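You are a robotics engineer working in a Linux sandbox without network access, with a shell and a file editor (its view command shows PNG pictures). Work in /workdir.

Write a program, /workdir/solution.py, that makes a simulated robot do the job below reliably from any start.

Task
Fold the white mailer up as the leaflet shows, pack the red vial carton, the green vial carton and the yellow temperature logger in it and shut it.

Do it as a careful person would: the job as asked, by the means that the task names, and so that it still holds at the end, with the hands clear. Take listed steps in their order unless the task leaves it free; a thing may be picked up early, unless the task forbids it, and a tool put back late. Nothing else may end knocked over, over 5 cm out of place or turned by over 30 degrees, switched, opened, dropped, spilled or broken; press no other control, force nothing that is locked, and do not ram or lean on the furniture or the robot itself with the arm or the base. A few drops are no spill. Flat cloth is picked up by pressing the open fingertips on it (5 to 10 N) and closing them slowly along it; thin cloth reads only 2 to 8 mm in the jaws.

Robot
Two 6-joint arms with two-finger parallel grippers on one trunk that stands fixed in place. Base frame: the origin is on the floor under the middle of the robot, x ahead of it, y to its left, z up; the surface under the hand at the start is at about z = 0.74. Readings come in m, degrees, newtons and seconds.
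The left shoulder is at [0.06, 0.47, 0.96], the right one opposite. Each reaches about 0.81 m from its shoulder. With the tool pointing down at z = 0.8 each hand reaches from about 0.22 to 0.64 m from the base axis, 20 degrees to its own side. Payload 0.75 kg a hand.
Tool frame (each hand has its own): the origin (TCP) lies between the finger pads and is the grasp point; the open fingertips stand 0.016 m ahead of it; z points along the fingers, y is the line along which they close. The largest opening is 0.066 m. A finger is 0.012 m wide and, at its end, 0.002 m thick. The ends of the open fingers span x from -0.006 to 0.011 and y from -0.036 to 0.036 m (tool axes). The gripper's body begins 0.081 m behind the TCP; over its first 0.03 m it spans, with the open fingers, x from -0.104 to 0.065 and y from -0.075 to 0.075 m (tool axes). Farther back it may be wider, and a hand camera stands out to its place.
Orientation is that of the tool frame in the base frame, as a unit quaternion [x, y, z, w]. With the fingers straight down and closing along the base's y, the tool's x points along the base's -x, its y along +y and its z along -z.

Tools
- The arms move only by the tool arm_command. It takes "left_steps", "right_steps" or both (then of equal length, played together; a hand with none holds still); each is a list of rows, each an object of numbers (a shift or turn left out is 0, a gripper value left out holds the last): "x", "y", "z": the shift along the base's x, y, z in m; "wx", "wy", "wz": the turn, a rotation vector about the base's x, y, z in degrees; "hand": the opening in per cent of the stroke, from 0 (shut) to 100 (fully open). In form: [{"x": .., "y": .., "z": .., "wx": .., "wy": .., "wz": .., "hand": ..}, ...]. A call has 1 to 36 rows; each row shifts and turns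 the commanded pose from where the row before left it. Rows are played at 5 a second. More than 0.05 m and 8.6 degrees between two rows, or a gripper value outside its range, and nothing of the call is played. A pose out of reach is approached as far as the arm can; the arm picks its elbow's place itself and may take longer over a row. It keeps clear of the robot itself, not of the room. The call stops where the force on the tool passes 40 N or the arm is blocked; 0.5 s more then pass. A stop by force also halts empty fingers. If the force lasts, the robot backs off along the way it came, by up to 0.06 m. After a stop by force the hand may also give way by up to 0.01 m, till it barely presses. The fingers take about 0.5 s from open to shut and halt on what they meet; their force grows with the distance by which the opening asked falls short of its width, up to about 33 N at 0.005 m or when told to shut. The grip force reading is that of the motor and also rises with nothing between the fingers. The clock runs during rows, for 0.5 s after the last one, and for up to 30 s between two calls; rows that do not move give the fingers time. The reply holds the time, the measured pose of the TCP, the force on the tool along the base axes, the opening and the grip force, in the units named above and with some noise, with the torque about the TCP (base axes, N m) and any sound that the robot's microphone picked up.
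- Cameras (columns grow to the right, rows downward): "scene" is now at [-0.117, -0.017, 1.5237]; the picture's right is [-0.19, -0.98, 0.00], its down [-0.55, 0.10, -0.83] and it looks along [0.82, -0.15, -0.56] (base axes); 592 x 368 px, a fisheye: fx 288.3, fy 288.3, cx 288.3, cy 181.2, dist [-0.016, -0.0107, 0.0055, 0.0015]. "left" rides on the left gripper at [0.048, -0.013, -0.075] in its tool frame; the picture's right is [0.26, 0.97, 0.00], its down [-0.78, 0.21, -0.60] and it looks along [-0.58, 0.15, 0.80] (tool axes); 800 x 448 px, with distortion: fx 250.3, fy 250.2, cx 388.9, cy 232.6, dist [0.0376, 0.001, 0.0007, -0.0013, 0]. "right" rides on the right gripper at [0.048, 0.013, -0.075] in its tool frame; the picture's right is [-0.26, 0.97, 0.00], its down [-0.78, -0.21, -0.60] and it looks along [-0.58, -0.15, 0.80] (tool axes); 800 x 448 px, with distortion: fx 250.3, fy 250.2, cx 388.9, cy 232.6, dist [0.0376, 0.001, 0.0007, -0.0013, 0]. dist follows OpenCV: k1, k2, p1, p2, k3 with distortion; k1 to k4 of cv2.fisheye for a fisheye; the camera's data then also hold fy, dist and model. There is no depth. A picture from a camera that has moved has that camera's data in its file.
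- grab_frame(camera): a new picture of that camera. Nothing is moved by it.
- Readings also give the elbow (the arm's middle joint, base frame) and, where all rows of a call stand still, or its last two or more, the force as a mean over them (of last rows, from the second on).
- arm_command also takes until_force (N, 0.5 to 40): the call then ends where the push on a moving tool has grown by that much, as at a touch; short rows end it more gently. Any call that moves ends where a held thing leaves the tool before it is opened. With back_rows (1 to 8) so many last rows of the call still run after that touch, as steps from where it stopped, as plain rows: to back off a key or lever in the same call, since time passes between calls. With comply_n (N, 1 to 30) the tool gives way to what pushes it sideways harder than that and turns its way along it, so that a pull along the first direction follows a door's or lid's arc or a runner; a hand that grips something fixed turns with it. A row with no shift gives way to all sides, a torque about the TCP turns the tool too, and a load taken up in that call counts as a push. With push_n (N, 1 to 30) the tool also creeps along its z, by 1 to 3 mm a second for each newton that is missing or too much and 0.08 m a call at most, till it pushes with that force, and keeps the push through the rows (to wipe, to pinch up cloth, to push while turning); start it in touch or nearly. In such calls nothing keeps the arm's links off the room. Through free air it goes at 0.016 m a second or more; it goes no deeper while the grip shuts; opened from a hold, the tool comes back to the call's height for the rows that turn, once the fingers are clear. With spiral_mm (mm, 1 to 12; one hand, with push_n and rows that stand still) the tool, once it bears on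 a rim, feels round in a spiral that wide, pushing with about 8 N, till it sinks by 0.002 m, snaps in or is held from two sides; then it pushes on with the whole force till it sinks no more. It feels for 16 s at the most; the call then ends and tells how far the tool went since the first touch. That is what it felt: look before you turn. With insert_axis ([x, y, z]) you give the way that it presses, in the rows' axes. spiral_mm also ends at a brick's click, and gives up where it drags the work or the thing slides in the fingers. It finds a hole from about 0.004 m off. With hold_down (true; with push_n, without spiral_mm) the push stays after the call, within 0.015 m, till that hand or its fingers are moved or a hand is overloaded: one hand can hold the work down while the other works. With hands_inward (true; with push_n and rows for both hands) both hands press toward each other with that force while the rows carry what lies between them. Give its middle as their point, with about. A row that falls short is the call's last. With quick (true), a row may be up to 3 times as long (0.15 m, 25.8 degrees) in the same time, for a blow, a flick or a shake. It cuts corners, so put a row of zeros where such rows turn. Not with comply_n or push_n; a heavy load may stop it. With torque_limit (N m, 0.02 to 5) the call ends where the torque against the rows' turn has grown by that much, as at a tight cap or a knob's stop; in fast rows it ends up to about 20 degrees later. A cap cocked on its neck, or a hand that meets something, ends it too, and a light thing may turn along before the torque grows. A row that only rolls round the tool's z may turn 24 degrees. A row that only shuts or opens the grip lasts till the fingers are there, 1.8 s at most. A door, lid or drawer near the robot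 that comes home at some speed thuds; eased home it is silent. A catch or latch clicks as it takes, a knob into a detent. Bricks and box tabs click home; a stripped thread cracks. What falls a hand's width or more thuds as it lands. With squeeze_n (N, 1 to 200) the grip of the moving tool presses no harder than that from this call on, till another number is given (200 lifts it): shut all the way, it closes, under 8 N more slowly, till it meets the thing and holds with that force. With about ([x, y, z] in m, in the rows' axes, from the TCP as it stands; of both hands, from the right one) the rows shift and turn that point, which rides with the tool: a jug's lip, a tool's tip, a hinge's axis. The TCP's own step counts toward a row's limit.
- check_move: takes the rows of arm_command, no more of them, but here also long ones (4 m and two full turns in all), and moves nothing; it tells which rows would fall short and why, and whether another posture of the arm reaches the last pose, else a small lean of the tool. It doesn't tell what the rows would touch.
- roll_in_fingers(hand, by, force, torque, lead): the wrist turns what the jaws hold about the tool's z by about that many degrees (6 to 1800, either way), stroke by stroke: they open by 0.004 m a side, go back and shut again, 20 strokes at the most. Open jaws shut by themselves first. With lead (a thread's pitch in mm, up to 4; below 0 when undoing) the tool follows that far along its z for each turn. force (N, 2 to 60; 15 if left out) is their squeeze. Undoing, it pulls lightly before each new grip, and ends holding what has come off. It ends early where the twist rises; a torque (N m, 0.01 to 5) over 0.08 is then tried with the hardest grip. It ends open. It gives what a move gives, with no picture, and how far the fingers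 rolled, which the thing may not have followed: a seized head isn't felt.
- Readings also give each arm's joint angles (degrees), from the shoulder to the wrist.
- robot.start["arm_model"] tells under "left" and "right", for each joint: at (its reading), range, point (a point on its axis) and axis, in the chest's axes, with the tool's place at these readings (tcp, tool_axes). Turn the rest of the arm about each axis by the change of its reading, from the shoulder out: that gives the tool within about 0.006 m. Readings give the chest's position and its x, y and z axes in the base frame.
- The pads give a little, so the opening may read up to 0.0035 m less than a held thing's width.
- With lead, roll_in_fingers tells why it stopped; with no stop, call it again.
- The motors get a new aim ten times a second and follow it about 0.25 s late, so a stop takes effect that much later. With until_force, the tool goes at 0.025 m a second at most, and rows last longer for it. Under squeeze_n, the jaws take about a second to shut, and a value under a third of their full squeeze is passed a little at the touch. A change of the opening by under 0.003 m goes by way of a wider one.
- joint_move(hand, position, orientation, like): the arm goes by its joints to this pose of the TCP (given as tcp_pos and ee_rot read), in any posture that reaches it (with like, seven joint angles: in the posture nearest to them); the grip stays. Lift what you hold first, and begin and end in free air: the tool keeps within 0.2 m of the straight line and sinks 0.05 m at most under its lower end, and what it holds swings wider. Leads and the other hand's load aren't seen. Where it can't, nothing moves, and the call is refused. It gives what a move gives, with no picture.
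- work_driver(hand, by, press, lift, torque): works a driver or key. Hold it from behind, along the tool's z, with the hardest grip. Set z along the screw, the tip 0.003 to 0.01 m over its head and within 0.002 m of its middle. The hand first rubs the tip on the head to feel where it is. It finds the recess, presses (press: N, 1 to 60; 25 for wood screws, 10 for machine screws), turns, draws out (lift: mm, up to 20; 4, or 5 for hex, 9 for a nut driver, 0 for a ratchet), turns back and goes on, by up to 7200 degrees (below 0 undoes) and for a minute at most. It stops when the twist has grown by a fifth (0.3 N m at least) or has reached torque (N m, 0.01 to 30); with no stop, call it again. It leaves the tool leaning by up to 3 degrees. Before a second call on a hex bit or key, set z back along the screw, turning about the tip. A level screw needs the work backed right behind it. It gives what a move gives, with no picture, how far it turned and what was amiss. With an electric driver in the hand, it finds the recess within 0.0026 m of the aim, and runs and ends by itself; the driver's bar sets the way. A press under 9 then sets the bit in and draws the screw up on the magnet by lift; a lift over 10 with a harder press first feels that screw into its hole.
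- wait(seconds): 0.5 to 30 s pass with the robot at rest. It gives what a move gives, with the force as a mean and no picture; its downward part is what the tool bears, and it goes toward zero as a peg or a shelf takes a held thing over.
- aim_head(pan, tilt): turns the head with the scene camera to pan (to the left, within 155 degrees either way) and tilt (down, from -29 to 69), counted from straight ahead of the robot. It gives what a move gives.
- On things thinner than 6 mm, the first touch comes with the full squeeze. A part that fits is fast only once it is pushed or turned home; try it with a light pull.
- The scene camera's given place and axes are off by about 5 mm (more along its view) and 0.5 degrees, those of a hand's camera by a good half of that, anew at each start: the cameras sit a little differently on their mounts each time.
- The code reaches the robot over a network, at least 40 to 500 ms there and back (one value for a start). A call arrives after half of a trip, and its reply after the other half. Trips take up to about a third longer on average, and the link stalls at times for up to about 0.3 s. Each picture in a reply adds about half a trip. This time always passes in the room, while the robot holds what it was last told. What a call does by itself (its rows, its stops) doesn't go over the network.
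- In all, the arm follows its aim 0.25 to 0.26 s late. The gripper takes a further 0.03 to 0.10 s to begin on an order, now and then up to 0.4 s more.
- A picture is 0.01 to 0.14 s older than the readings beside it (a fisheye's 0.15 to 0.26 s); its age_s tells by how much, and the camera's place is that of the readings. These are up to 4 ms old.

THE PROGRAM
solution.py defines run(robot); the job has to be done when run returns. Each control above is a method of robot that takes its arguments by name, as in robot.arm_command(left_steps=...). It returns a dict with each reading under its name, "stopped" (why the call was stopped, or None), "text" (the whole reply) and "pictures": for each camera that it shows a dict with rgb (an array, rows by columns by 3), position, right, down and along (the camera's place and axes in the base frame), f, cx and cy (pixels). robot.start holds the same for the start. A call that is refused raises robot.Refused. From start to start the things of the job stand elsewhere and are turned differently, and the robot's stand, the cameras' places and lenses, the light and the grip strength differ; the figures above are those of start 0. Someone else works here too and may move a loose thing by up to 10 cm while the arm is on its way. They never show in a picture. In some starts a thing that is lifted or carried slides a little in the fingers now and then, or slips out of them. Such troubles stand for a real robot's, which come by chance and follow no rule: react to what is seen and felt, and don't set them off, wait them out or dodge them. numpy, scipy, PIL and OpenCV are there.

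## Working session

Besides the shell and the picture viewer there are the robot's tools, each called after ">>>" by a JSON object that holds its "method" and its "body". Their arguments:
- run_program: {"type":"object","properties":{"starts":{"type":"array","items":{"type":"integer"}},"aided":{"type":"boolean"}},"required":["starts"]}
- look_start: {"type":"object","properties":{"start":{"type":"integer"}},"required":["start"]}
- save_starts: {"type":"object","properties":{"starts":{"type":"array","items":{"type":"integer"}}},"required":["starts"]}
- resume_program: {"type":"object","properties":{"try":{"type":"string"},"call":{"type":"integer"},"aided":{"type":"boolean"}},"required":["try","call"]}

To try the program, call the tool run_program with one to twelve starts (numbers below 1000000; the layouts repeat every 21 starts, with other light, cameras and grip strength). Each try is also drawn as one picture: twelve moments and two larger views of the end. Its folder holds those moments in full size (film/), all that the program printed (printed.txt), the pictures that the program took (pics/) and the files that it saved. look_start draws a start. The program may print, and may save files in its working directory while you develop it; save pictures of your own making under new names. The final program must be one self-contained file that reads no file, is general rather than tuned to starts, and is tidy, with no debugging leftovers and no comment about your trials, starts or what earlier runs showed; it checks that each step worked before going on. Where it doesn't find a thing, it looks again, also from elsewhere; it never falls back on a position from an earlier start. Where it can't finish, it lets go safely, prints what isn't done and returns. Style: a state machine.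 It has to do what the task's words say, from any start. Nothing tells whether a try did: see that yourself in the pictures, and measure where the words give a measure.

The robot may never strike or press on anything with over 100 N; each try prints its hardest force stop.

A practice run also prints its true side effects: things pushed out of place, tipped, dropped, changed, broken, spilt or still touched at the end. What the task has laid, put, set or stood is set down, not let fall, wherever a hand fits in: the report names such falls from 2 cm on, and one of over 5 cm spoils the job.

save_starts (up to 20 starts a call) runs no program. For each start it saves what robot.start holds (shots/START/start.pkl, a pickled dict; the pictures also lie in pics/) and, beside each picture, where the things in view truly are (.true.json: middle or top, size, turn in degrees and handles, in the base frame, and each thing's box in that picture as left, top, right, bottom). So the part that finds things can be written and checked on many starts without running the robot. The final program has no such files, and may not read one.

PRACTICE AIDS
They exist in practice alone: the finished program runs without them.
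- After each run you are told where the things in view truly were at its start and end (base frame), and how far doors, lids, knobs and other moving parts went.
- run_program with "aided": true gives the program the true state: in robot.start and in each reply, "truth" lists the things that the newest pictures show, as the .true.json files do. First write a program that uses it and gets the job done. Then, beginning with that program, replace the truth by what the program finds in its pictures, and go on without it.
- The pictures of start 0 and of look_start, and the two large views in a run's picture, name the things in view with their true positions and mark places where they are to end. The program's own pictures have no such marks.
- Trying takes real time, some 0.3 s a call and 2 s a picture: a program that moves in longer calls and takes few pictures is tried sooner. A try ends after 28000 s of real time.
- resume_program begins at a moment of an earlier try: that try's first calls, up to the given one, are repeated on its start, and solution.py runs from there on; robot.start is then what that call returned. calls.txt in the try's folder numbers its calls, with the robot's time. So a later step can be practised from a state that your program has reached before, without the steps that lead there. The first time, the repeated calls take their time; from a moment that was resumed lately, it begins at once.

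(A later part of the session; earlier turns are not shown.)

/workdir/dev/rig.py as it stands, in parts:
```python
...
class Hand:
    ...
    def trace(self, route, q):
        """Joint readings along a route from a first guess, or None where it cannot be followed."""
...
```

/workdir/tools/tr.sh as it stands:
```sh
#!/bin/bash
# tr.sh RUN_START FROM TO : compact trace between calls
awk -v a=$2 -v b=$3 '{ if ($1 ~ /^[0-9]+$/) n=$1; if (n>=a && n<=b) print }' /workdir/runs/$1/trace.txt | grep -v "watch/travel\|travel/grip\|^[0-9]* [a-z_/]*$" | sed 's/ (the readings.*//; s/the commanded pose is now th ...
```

```bash
cd /workdir
tools/tr.sh 102_start81 50 90 300 | grep -v "watch\|back_off" | cut -c1-220 | head -30; tools/tr.sh 102_start79 100 160 300 | grep -v "watch\|back_off" | cut -c1-200 | head -50
```

```text
50 draw_out/descend R -96,-340,17 off 3,2,3 F 8,0,20 w0.0
51 draw_out/descend R -96,-342,18 off 1,-1,-1 F -2,0,-8 w0.0 [yellow 204,-360,9,-58,0]
52 make_ready/draw_out L -29,286,200 off -1,0,-0 F -3,2,-0 w65.9 R -32,-335,18 off 1,0,-1 F -8,-1,4 w0.0
53 make_ready/draw_out R -23,-334,80 off -0,-1,0 F 0,0,-6 w0.0
  #3 q0.97 box 327,-37,-6 moved -0,0,-0  ERR -2,3,0.1 
60 draw_out/travel L -28,286,201 off -1,0,0 F -2,1,-0 w65.9 R -49,-365,79 off -80,-77,-125 F -8,-3,1 w40.1
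  #4 item yello sure=True moved 48 ERR -3,1,-0
  #5 q0.96 box 327,-37,-6 moved -0,0,-0  ERR -2,3,0.1 
68 draw_out/travel L -28,286,201 off -0,0,0 F 0,-0,-1 w65.9 R -70,-330,79 off -101,-42,-123 F -8,-4,2 w39.9
  #6 item yello sure=True moved 1 ERR -3,2,1
70 draw_out/grip R -70,-330,79 off 0,-0,-0 F -2,-1,2 w0.2
<71> draw_out/descend right hand out of reach, approached as far as the arm can: row 5 (row 5: the arm would meet the robot's body; short by 0.003 m and 0.0 degrees)
71 draw_out/descend R -114,-332,31 off 4,2,3 F 2,0,4 w0.2
!! out of reach
== back wall @71 t98
  #7 q0.97 box 327,-37,-6 moved 0,-0,-0 front=1 back=-0 lid=0 tuck=0 Lfe=0 Lbe=1 Louter=1 Ltop=-2 Linner=1 Lwing=1 Rfe=1 Rbe=0 Router=0 Rtop=-2 Rinner=1 Rwing=0 ERR -2,3,0.1 
83 draw_out/travel R -70,-330,79 off -101,-42,-124 F -8,-4,2 w39.8
  #8 item yello sure=True moved 0 ERR -3,1,1
85 draw_out/grip R -70,-330,78 off 0,0,-1 F -7,-3,3 w0.0
<86> draw_out/descend right hand out of reach, approached as far as the arm can: row 5 (row 5: the arm would meet the robot's body; short by 0.005 m and 0.0 degrees)
86 draw_out/descend R -113,-330,33 off 5,3,5 F 3,1,4 w0.0
!! out of reach
== back wall @86 t124
101 pick_up/descend L 96,335,36 off -0,1,-4 F 15,-10,-4 w51.6
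102 descend/settle L 96,336,37 off -0,1,-3 F 16,-10,-4 w51.6
103 descend/settle L 96,335,40 off -1,0,0 F -1,1,-6 w51.6
104 pick_up/descend L 95,338,26 off 1,1,-2 F 4,-2,3 w51.6
105 pick_up/descend L 95,339,22 off 1,1,-2 F 3,-3,3 w51.6
106 pick_up/descend L 94,340,17 off 1,1,-2 F 3,-3,4 w51.6
107 pick_up/grip L 93,341,14 off -0,2,-5 F 2,-2,5 w30.9 [green 496,274,16,-64,0]
108 set_aside/carry L 119,386,55 off -0,1,-4 F -12,4,2 w30.9 [green 529,314,57,0,0]
109 carry/descend L 119,386,39 off -1,0,-2 F 3,-1,3 w30.9 [green 529,314,40,0,1]
110 descend/settle L 118,385,38 off -1,-1,-3 F -10,4,3 w30.9
111 descend/settle L 119,387,41 off -1,1,-0 F -9,3,-4 w30.9 [green 528,315,42,0,0]
112 carry/descend L 119,386,26 off -1,0,-3 F 4,-1,3 w30.9 [green 528,314,28,0,0]
113 carry/descend L 118,386,21 off -1,0,-3 F 3,-1,4 w30.9 [green 528,314,23,0,0]
114 carry/descend L 118,386,15 off -2,0,-4 F -1,1,4 w30.9 [green 527,314,17,0,0]
116 carry/set_free L 116,386,35 off -4,-0,-9 F 1,-1,-6 w36.5
117 carry/set_free L 124,388,94 off -3,1,-10 F -2,1,-6 w36.5
  #12 q0.96 box 335,-43,-12 moved 0,-0,0  ERR -0,-2,-0.5 
125 pick_up/travel R -0,-361,74 off -57,-77,-129 F 6,0,0 w56.0
  #13 item yello sure=True moved 2 ERR 4,-4,-0
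127 pick_up/travel R -18,-333,75 off -18,28,1 F -4,-4,2 w56.0
  #14 item yello sure=True moved 5 ERR -0,-1,0
129 pick_up/descend R -12,-337,30 off 1,1,0 F 2,2,5 w56.0 [yellow 190,-344,9,-106,0]
130 descend/settle [yellow 181,-339,9,-106,0]
131 descend/settle L -60,284,207 off -3,0,-3 F 0,-0,1 w65.9 R -14,-339,31 off -1,-1,0 F 5,1,-8 w56.0
132 pick_up/descend R -12,-340,19 off 1,1,0 F 2,2,5 w56.0
133 pick_up/descend R -12,-341,14 off 1,1,-0 F 2,2,5 w56.0
134 pick_up/descend R -12,-343,9 off 2,0,0 F 1,1,6 w56.0
135 pick_up/grip L -60,284,207 off -3,0,-4 F -1,1,2 w65.9 R -13,-344,8 off 0,-1,-1 F -2,-1,2 w0.0
!! the yellow temperature logger is not held properly
== back wall @135 t176
  #15 q0.97 box 335,-43,-12 moved -0,0,-0 front=1 back=0 lid=-0 tuck=0 Lfe=1 Lbe=1 Louter=1 Ltop=-2 Linner=1 Lwing=0 Rfe=2 Rbe=1 Router=1 Rtop=0 Rinner=-1 Rwing=1 ERR -0,-2,-0.5 
147 draw_out/travel R 1,-341,78 off -56,-56,-128 F -8,-2,4 w39.9
  #16 item yello sure=True moved 81 ERR -0,-1,-1
  #17 q0.97 box 335,-43,-12 moved 0,0,-0  ERR -0,-2,-0.5 
155 draw_out/travel R -50,-314,79 off -107,-30,-124 F -6,-4,3 w40.0
  #18 item yello sure=True moved 0 ERR -1,-1,-3
157 draw_out/grip R -49,-313,79 off 0,1,-0 F -6,-3,4 w0.0
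<158> draw_out/descend right hand out of reach, approached as far as the arm can: row 5 (row 5: the arm would meet the robot's body; short by 0.005 m and 0.0 degrees)
158 draw_out/descend L -59,285,207 off 1,1,1 F 0,-0,-1 w65.9 R -92,-319,33 off 5,2,4 F 4,1,4 w0.0
!! out of reach
== back wall @158 t211
```

```bash
cd /workdir && awk '/^== left side/{p=1} /^== right wing/{p=0} p' runs/102_start74/trace.txt | grep -v "watch\|travel" | sed 's/ R [-0-9,]* off [-0-9,]* F [-0-9,]* w[0-9.]*//' | cut -c1-200 | tail -42; grep -n "Ltop" runs/102_start74/trace.txt | tail -12 | cut -c1-200
```

```text
  #42 q0.76 box 384,-39,-3 moved 0,0,-0 Louter=30 Ltop=5 Linner=7 ERR 4,-2,-0.9 
534 lock_side/roll_side L 1,99,78 off 1,2,-4 F -9,9,3 w0.0 Louter=84 Linner=5
535 lock_side/roll_side L -0,76,46 off -0,-1,2 F -8,8,4 w41.9 Ltop=99 Louter=90 Linner=15
536 lock_side/roll_side L 7,77,31 off 7,-2,18 F -14,26,20 w35.1 Linner=50
537 lock_side/roll_side L 8,83,31 off 8,-9,13 F 15,-21,4 w20.0 Ltop=91 Linner=72
538 roll_side/grip
539 roll_side/grip L 7,83,31 off 7,-9,13 F 16,-21,4 w19.8 Linner=74
540 lock_side/roll_side L 7,83,31 off 7,-9,16 F 6,-9,26 w19.8
541 lock_side/roll_side L 7,83,31 off 7,-9,18 F 1,-2,26 w20.1
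542 lock_side/roll_side Ltop=90
543 lock_side/roll_side L 7,83,30 off -0,-0,-4 F 12,-13,-4 w19.9
544 roll_side/grip L 7,83,30 off -0,-0,-4 F 7,-9,-4 w24.3 Ltop=88
545 lock_side/roll_side L -1,82,52 off -1,2,-8 F 9,-7,-6 w41.2 Ltop=64 Louter=80 Linner=48
546 lock_side/roll_side L -1,77,44 off -1,0,-1 F -9,9,6 w41.8 Ltop=71 Louter=84 Linner=54
547 lock_side/roll_side L 8,78,30 off 8,-1,17 F -16,29,19 w34.3 Ltop=86 Louter=88 Linner=65
548 lock_side/roll_side L 9,85,31 off 9,-7,13 F 14,-17,4 w15.1 Ltop=76 Linner=94
549 roll_side/grip L 9,85,31 off 9,-7,13 F 13,-15,4 w13.0 Ltop=71 Linner=102
550 roll_side/grip L 8,86,31 off 8,-6,13 F 12,-16,4 w12.5 Linner=105
551 lock_side/roll_side L 8,86,29 off 8,-6,14 F 8,-9,20 w12.6
552 lock_side/roll_side L 8,86,27 off 8,-6,14 F 3,-2,23 w12.6
553 lock_side/roll_side L 8,86,25 off 8,-6,13 F -6,8,24 w12.6
554 lock_side/roll_side L 7,87,25 off -0,1,-4 F -5,5,-6 w8.8 Louter=90 Linner=110
555 roll_side/grip L 11,87,26 off 3,0,-3 F -6,6,-4 w23.9 Ltop=69
556 lock_side/roll_side L -2,82,53 off -2,1,-7 F 10,-9,-6 w38.0
557 lock_side/roll_side L -3,91,95 off -3,1,-5 F -10,14,0 w38.0
  #43 q0.94 box 385,-40,-3 moved 1,-1,-0 Louter=88 Ltop=81 Linner=102 ERR 4,-2,-1.1 lid:-4 Ltop:+12 Linner:-7
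== set sides @561 t771
562 release/leave_inside
563 leave_inside/grip
564 leave_inside/let_go
565 leave_inside/let_go
  #44 q0.91 box 385,-42,-3 moved 0,-2,0  ERR 5,-4,-0.6 lid:-4 Ltop:+11 Linner:-9
  #45 q0.81 box 386,-43,-2 moved 0,-1,0  ERR 5,-4,-0.3 Ltop:+11 Linner:-9
579 bring/slide L -23,76,76 off -1,-0,-2 F -8,6,6 w25.2
580 slide/settle L -20,76,79 off 2,-0,1 F -4,2,-5 w25.2
581 slide/touch_down L -19,76,72 off 3,0,2 F -10,7,11 w25.5
582 slide/touch_down L -19,76,72 off 3,0,5 F -9,8,13 w25.5 Rtop=82 Rinner=98
583 bring/slide L -19,77,71 off 3,1,2 F 5,-5,9 w25.2 Rtop=84 Rinner=95
584 bring/slide L -46,107,70 off 0,-0,1 F 10,-9,7 w24.6 [white 359,-7,2,-89,0] Linner=109
585 bring/slide L -22,76,71 off -0,0,-3 F -2,2,-6 w25.1
586 bring/slide L -23,76,111 off -1,0,-4 F 8,-5,-8 w25.3
  #46 q0.91 box 364,-9,0 moved -1,1,0  ERR 5,-3,-0.8 Rtop:-5 Rinner:+5 Ltop:+10 Linner:-9
615:  #53 q0.89 box 366,-8,0 moved 1,-0,0  ERR 4,-3,-0.7 Rtop:-5 Rinner:+5 Ltop:+10 Linner:-8
616:  #54 q0.89 box 366,-9,0 moved 0,-0,-0  ERR 4,-3,-0.7 Rtop:-5 Rinner:+5 Ltop:+10 Linner:-8
642:  #56 q0.91 box 366,-10,1 moved 0,-2,1  ERR 4,-3,-0.8 Rtop:-5 Rinner:+5 Ltop:+10 tuck:-5 Linner:-8
645:  #57 q0.90 box 366,-10,1 moved 0,-0,0  ERR 5,-4,-0.8 Rtop:-5 Rinner:+5 Ltop:+10 Linner:-8
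672:  #59 q0.89 box 366,-10,1 moved -0,1,-0  ERR 5,-4,-0.9 Rtop:-5 Rinner:+5 Ltop:+10 tuck:-4 Linner:-8
675:  #60 q0.89 box 366,-10,1 moved -0,-0,-0  ERR 4,-4,-0.9 Rtop:-5 Rinner:+5 Ltop:+10 Linner:-8
697:  #61 q0.89 box 366,-10,1 moved -0,-0,0  ERR 4,-3,-1.0 Rtop:-5 Rinner:+5 Ltop:+10 Linner:-8
723:  #63 q0.89 box 366,-11,1 moved 0,-0,0  ERR 4,-3,-0.9 Rtop:-5 Rinner:+5 Ltop:+10 tuck:-5 Linner:-8
733:  #64 q0.90 box 365,-11,1 moved -1,0,0  ERR 4,-3,-0.3 Rtop:-5 Rinner:+5 Ltop:+10 Linner:-7
750:  #65 q0.93 box 368,-9,-0 moved 3,2,-1 lid=19 tuck=114 ERR 4,-3,-1.0 Rtop:-5 Rinner:+5 Ltop:+10 Linner:-7
768:  #66 q0.89 box 367,-13,-1 moved -1,-4,-1 lid=85 tuck=81 ERR 3,-4,-0.7 Rtop:-5 lid:-6 Rinner:+5 Ltop:+10 Linner:-6
777:  #67 q0.90 box 367,-14,-1 moved 0,-0,0 lid=85 tuck=80 ERR 3,-4,-0.7 Rtop:-5 lid:-6 Rinner:+5 Ltop:+10 Linner:-6
```

```bash
cd /workdir && cat > /tmp/a.py <<'E'
import glob,re,numpy as np
for r in sorted(glob.glob('/workdir/runs/102_start*')+glob.glob('/workdir/runs/097_start*')+glob.glob('/workdir/runs/089_start*')+glob.glob('/workdir/runs/084_start*')):
    first={};held=set();last={}
    for l in open(r+'/trace.txt'):
        if not l[0].isdigit(): continue
        for n,v in re.findall(r'\[(red|green|yellow) ([^\]]*)\]',l):
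            v=[int(x) for x in v.split(',')]
            if n in held: continue
            if v[2]>20 or 'carry' in l[:40] and 'pick_up' not in l[:40]: held.add(n); continue
            first.setdefault(n,v); last[n]=(v,l.split()[0])
    print(r[14:],' '.join(f'{n} {first[n][:2]},{first[n][3]}->{last[n][0][:2]},{last[n][0][3]} @{last[n][1]}' for n in first if np.hypot(first[n][0]-last[n][0][0],first[n][1]-last[n][0][1])>15))
E
python3 /tmp/a.py | awk 'NF>1'; awk '$1>=528 && $1<=548' runs/102_start74/trace.txt | grep roll_side | cut -c1-150 | head -8; ls runs/102_start79/pics | tail -8; grep -c click runs/102_*/trace.txt runs/097_*/trace.txt | tr '\n' ' '
```

```text
084_start3 yellow [354, -345],-96->[442, -358],-104 @64
084_start5 red [313, 259],-118->[389, 258],-114 @89
089_start15 yellow [337, -411],-123->[370, -472],-117 @697
089_start31 yellow [429, -432],-84->[389, -344],-80 @120
097_start41 yellow [439, -444],-76->[496, -403],-79 @142
097_start45 yellow [354, -345],-96->[420, -398],-97 @116
097_start48 yellow [226, -434],-82->[205, -439],-75 @719
102_start69 red [276, 232],-112->[325, 309],-112 @88 yellow [226, -434],-82->[285, -435],-84 @167
102_start70 yellow [251, -326],-82->[295, -327],-82 @62
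102_start79 yellow [253, -377],-103->[181, -339],-106 @130
102_start81 yellow [265, -378],-57->[204, -360],-58 @51
533 roll_side/travel L -3,241,67 off -2,1,-3 F -7,1,4 w0.0
534 lock_side/roll_side L 1,99,78 off 1,2,-4 F -9,9,3 w0.0 Louter=84 Linner=5
535 lock_side/roll_side L -0,76,46 off -0,-1,2 F -8,8,4 w41.9 Ltop=99 Louter=90 Linner=15
536 lock_side/roll_side L 7,77,31 off 7,-2,18 F -14,26,20 w35.1 R -0,-26,5 off -1,-1,-0 F -1,-2,20 w39.6 Linner=50
537 lock_side/roll_side L 8,83,31 off 8,-9,13 F 15,-21,4 w20.0 Ltop=91 Linner=72
538 roll_side/grip R -1,-26,5 off -1,-0,-0 F -2,-2,21 w39.6
539 roll_side/grip L 7,83,31 off 7,-9,13 F 16,-21,4 w19.8 R -1,-26,5 off -2,-0,-0 F -1,-1,20 w39.6 Linner=74
540 lock_side/roll_side L 7,83,31 off 7,-9,16 F 6,-9,26 w19.8
226_scene.json
226_scene.png
227_left.json
227_left.png
228_right.json
228_right.png
231_right.json
231_right.png
runs/102_start69/trace.txt:2 runs/102_start70/trace.txt:2 runs/102_start71/trace.txt:2 runs/102_start72/trace.txt:2 runs/102_start74/trace.txt:1 runs/102_start75/trace.txt:2 runs/102_start76/trace.txt:2 runs/102_start77/trace.txt:2 runs/102_start79/trace.txt:0 runs/102_start80/trace.txt:2 runs/102_start81/trace.txt:0 runs/102_start82/trace.txt:2 runs/097_start33/trace.txt:2 runs/097_start36/trace.txt:2 runs/097_start37/trace.txt:0 runs/097_start41/trace.txt:2 runs/097_start42/trace.txt:2 runs/097_start43/trace.txt:2 runs/097_start44/trace.txt:2 runs/097_start45/trace.txt:2 runs/097_start46/trace.txt:2 runs/097_start47/trace.txt:2 runs/097_start48/trace.txt:2 runs/097_start52/trace.txt:2 
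```

```bash
cd /workdir && for s in 72 76 82; do awk '/^== left side/{p=1} /^== set sides/{p=0} p' runs/102_start$s/trace.txt | grep roll_side | sed 's/ R [-0-9,]* off [-0-9,]* F [-0-9,]* w[0-9.]*//' | cut -c1-150 | tail -11 | head -9; echo; done; grep "^== left side" runs/102_start74/trace.txt; sed -n '534,538p' runs/102_start74/calls.txt | cut -c1-200; grep "^<53[0-9]>\|^<54" runs/102_start74/trace.txt | cut -c1-250; grep "#4[0-2] " runs/102_start74/trace.txt | cut -c1-200
```

```text
532 lock_side/roll_side L -1,83,52 off -1,2,-9 F 10,-9,-7 w36.4 Linner=57 Ltop=62 Louter=82
533 lock_side/roll_side L -1,78,43 off -1,1,-2 F -9,9,3 w41.4 Linner=64 Ltop=63 Louter=83
534 lock_side/roll_side L 10,84,24 off 10,5,11 F -12,27,17 w35.1 Linner=79 Ltop=81 Louter=89
535 lock_side/roll_side L 8,89,23 off 8,-3,5 F 18,-22,-1 w8.1 back=88 Linner=106 Ltop=74
536 roll_side/grip [white 380,-41,1,-92,0]
537 roll_side/grip L 8,89,23 off 8,-3,5 F 17,-20,1 w9.0
<538> lock_side/roll_side heard: click, click
538 lock_side/roll_side Linner=100 Ltop=80
539 lock_side/roll_side L 7,89,22 off -0,-0,-4 F 1,-3,-8 w9.0

513 lock_side/roll_side L -0,82,52 off -0,1,-8 F 11,-10,-8 w38.6
514 lock_side/roll_side L -2,78,41 off -2,1,-3 F -9,10,3 w41.6
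515 lock_side/roll_side L 9,85,20 off 9,6,8 F -8,23,15 w34.7 [white 383,-44,1,-93,0]
516 lock_side/roll_side L 3,89,16 off 3,-3,-2 F 14,-21,0 w8.4
517 roll_side/grip [white 382,-42,1,-92,0]
518 roll_side/grip L 3,89,16 off 3,-3,-2 F 14,-20,-0 w9.1 Ltop=79
<519> lock_side/roll_side heard: click, click
519 lock_side/roll_side L 3,89,16 off 3,-3,1 F 10,-16,14 w9.2
520 lock_side/roll_side L 3,89,16 off 0,0,-4 F 13,-17,-3 w9.1

560 lock_side/roll_side L -1,83,50 off -1,3,-10 F 10,-8,-7 w38.7 Linner=51 Ltop=64 Louter=83
561 lock_side/roll_side L -0,79,42 off -0,2,-2 F -9,11,4 w41.7 Linner=53 Ltop=71 Louter=84
562 lock_side/roll_side L 7,79,26 off 7,0,14 F -12,25,16 w35.2 Linner=66 Ltop=82 Louter=89
563 lock_side/roll_side L 8,89,26 off 8,-3,8 F 15,-19,2 w13.0 Linner=103 Ltop=71
564 roll_side/grip L 8,91,25 off 8,-1,7 F 14,-16,2 w8.7 Linner=110
565 roll_side/grip
<566> lock_side/roll_side heard: click, click
566 lock_side/roll_side Linner=101 Ltop=80
567 lock_side/roll_side L 8,91,24 off -0,-0,-4 F 8,-12,-7 w8.5

== left side @487 t671
534 733.9 s arm_command
535 735.9 s arm_command
536 738.0 s arm_command
537 739.4 s arm_command
538 740.5 s arm_command
  #40 q0.94 box 384,-39,-2 moved -1,-1,0 Louter=1 Ltop=-0 Linner=4 ERR 3,-2,-0.5 
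  #41 q0.94 box 384,-39,-2 moved 0,-0,0 Louter=6 Ltop=4 Linner=6 ERR 4,-2,-0.7 
  #42 q0.76 box 384,-39,-3 moved 0,0,-0 Louter=30 Ltop=5 Linner=7 ERR 4,-2,-0.9 
```

```bash
cd /workdir && ls dev tools t | head -100 && wc -l dev/*.py solution.py
```

```text
dev:
calib.py
debug.py
kin.py
model.py
moves.py
parts.txt
rig.py
steps.py
track.py
view.py

t:
fling.py
provoke.py
reorder.py
wing1.py

tools:
ang.py
build.py
cal.py
ck.py
common.py
dry.py
ds.py
ed.py
faces.py
fric.py
geo.py
grip.py
lint.py
mont.py
ov.py
packed.py
parts.py
rect.py
summ.py
t1.py
t2.py
t3.py
t4.py
t5.py
t6.py
t7.py
t8.py
t9.py
takes.py
ti.py
tips.py
top.py
tq.sh
tr.sh
tt.py
tv.py
vis0.py
walls.py
    37 dev/calib.py
   200 dev/debug.py
   118 dev/kin.py
   131 dev/model.py
   610 dev/moves.py
   440 dev/rig.py
   436 dev/steps.py
   338 dev/track.py
   165 dev/view.py
  2475 solution.py
  4950 total
```

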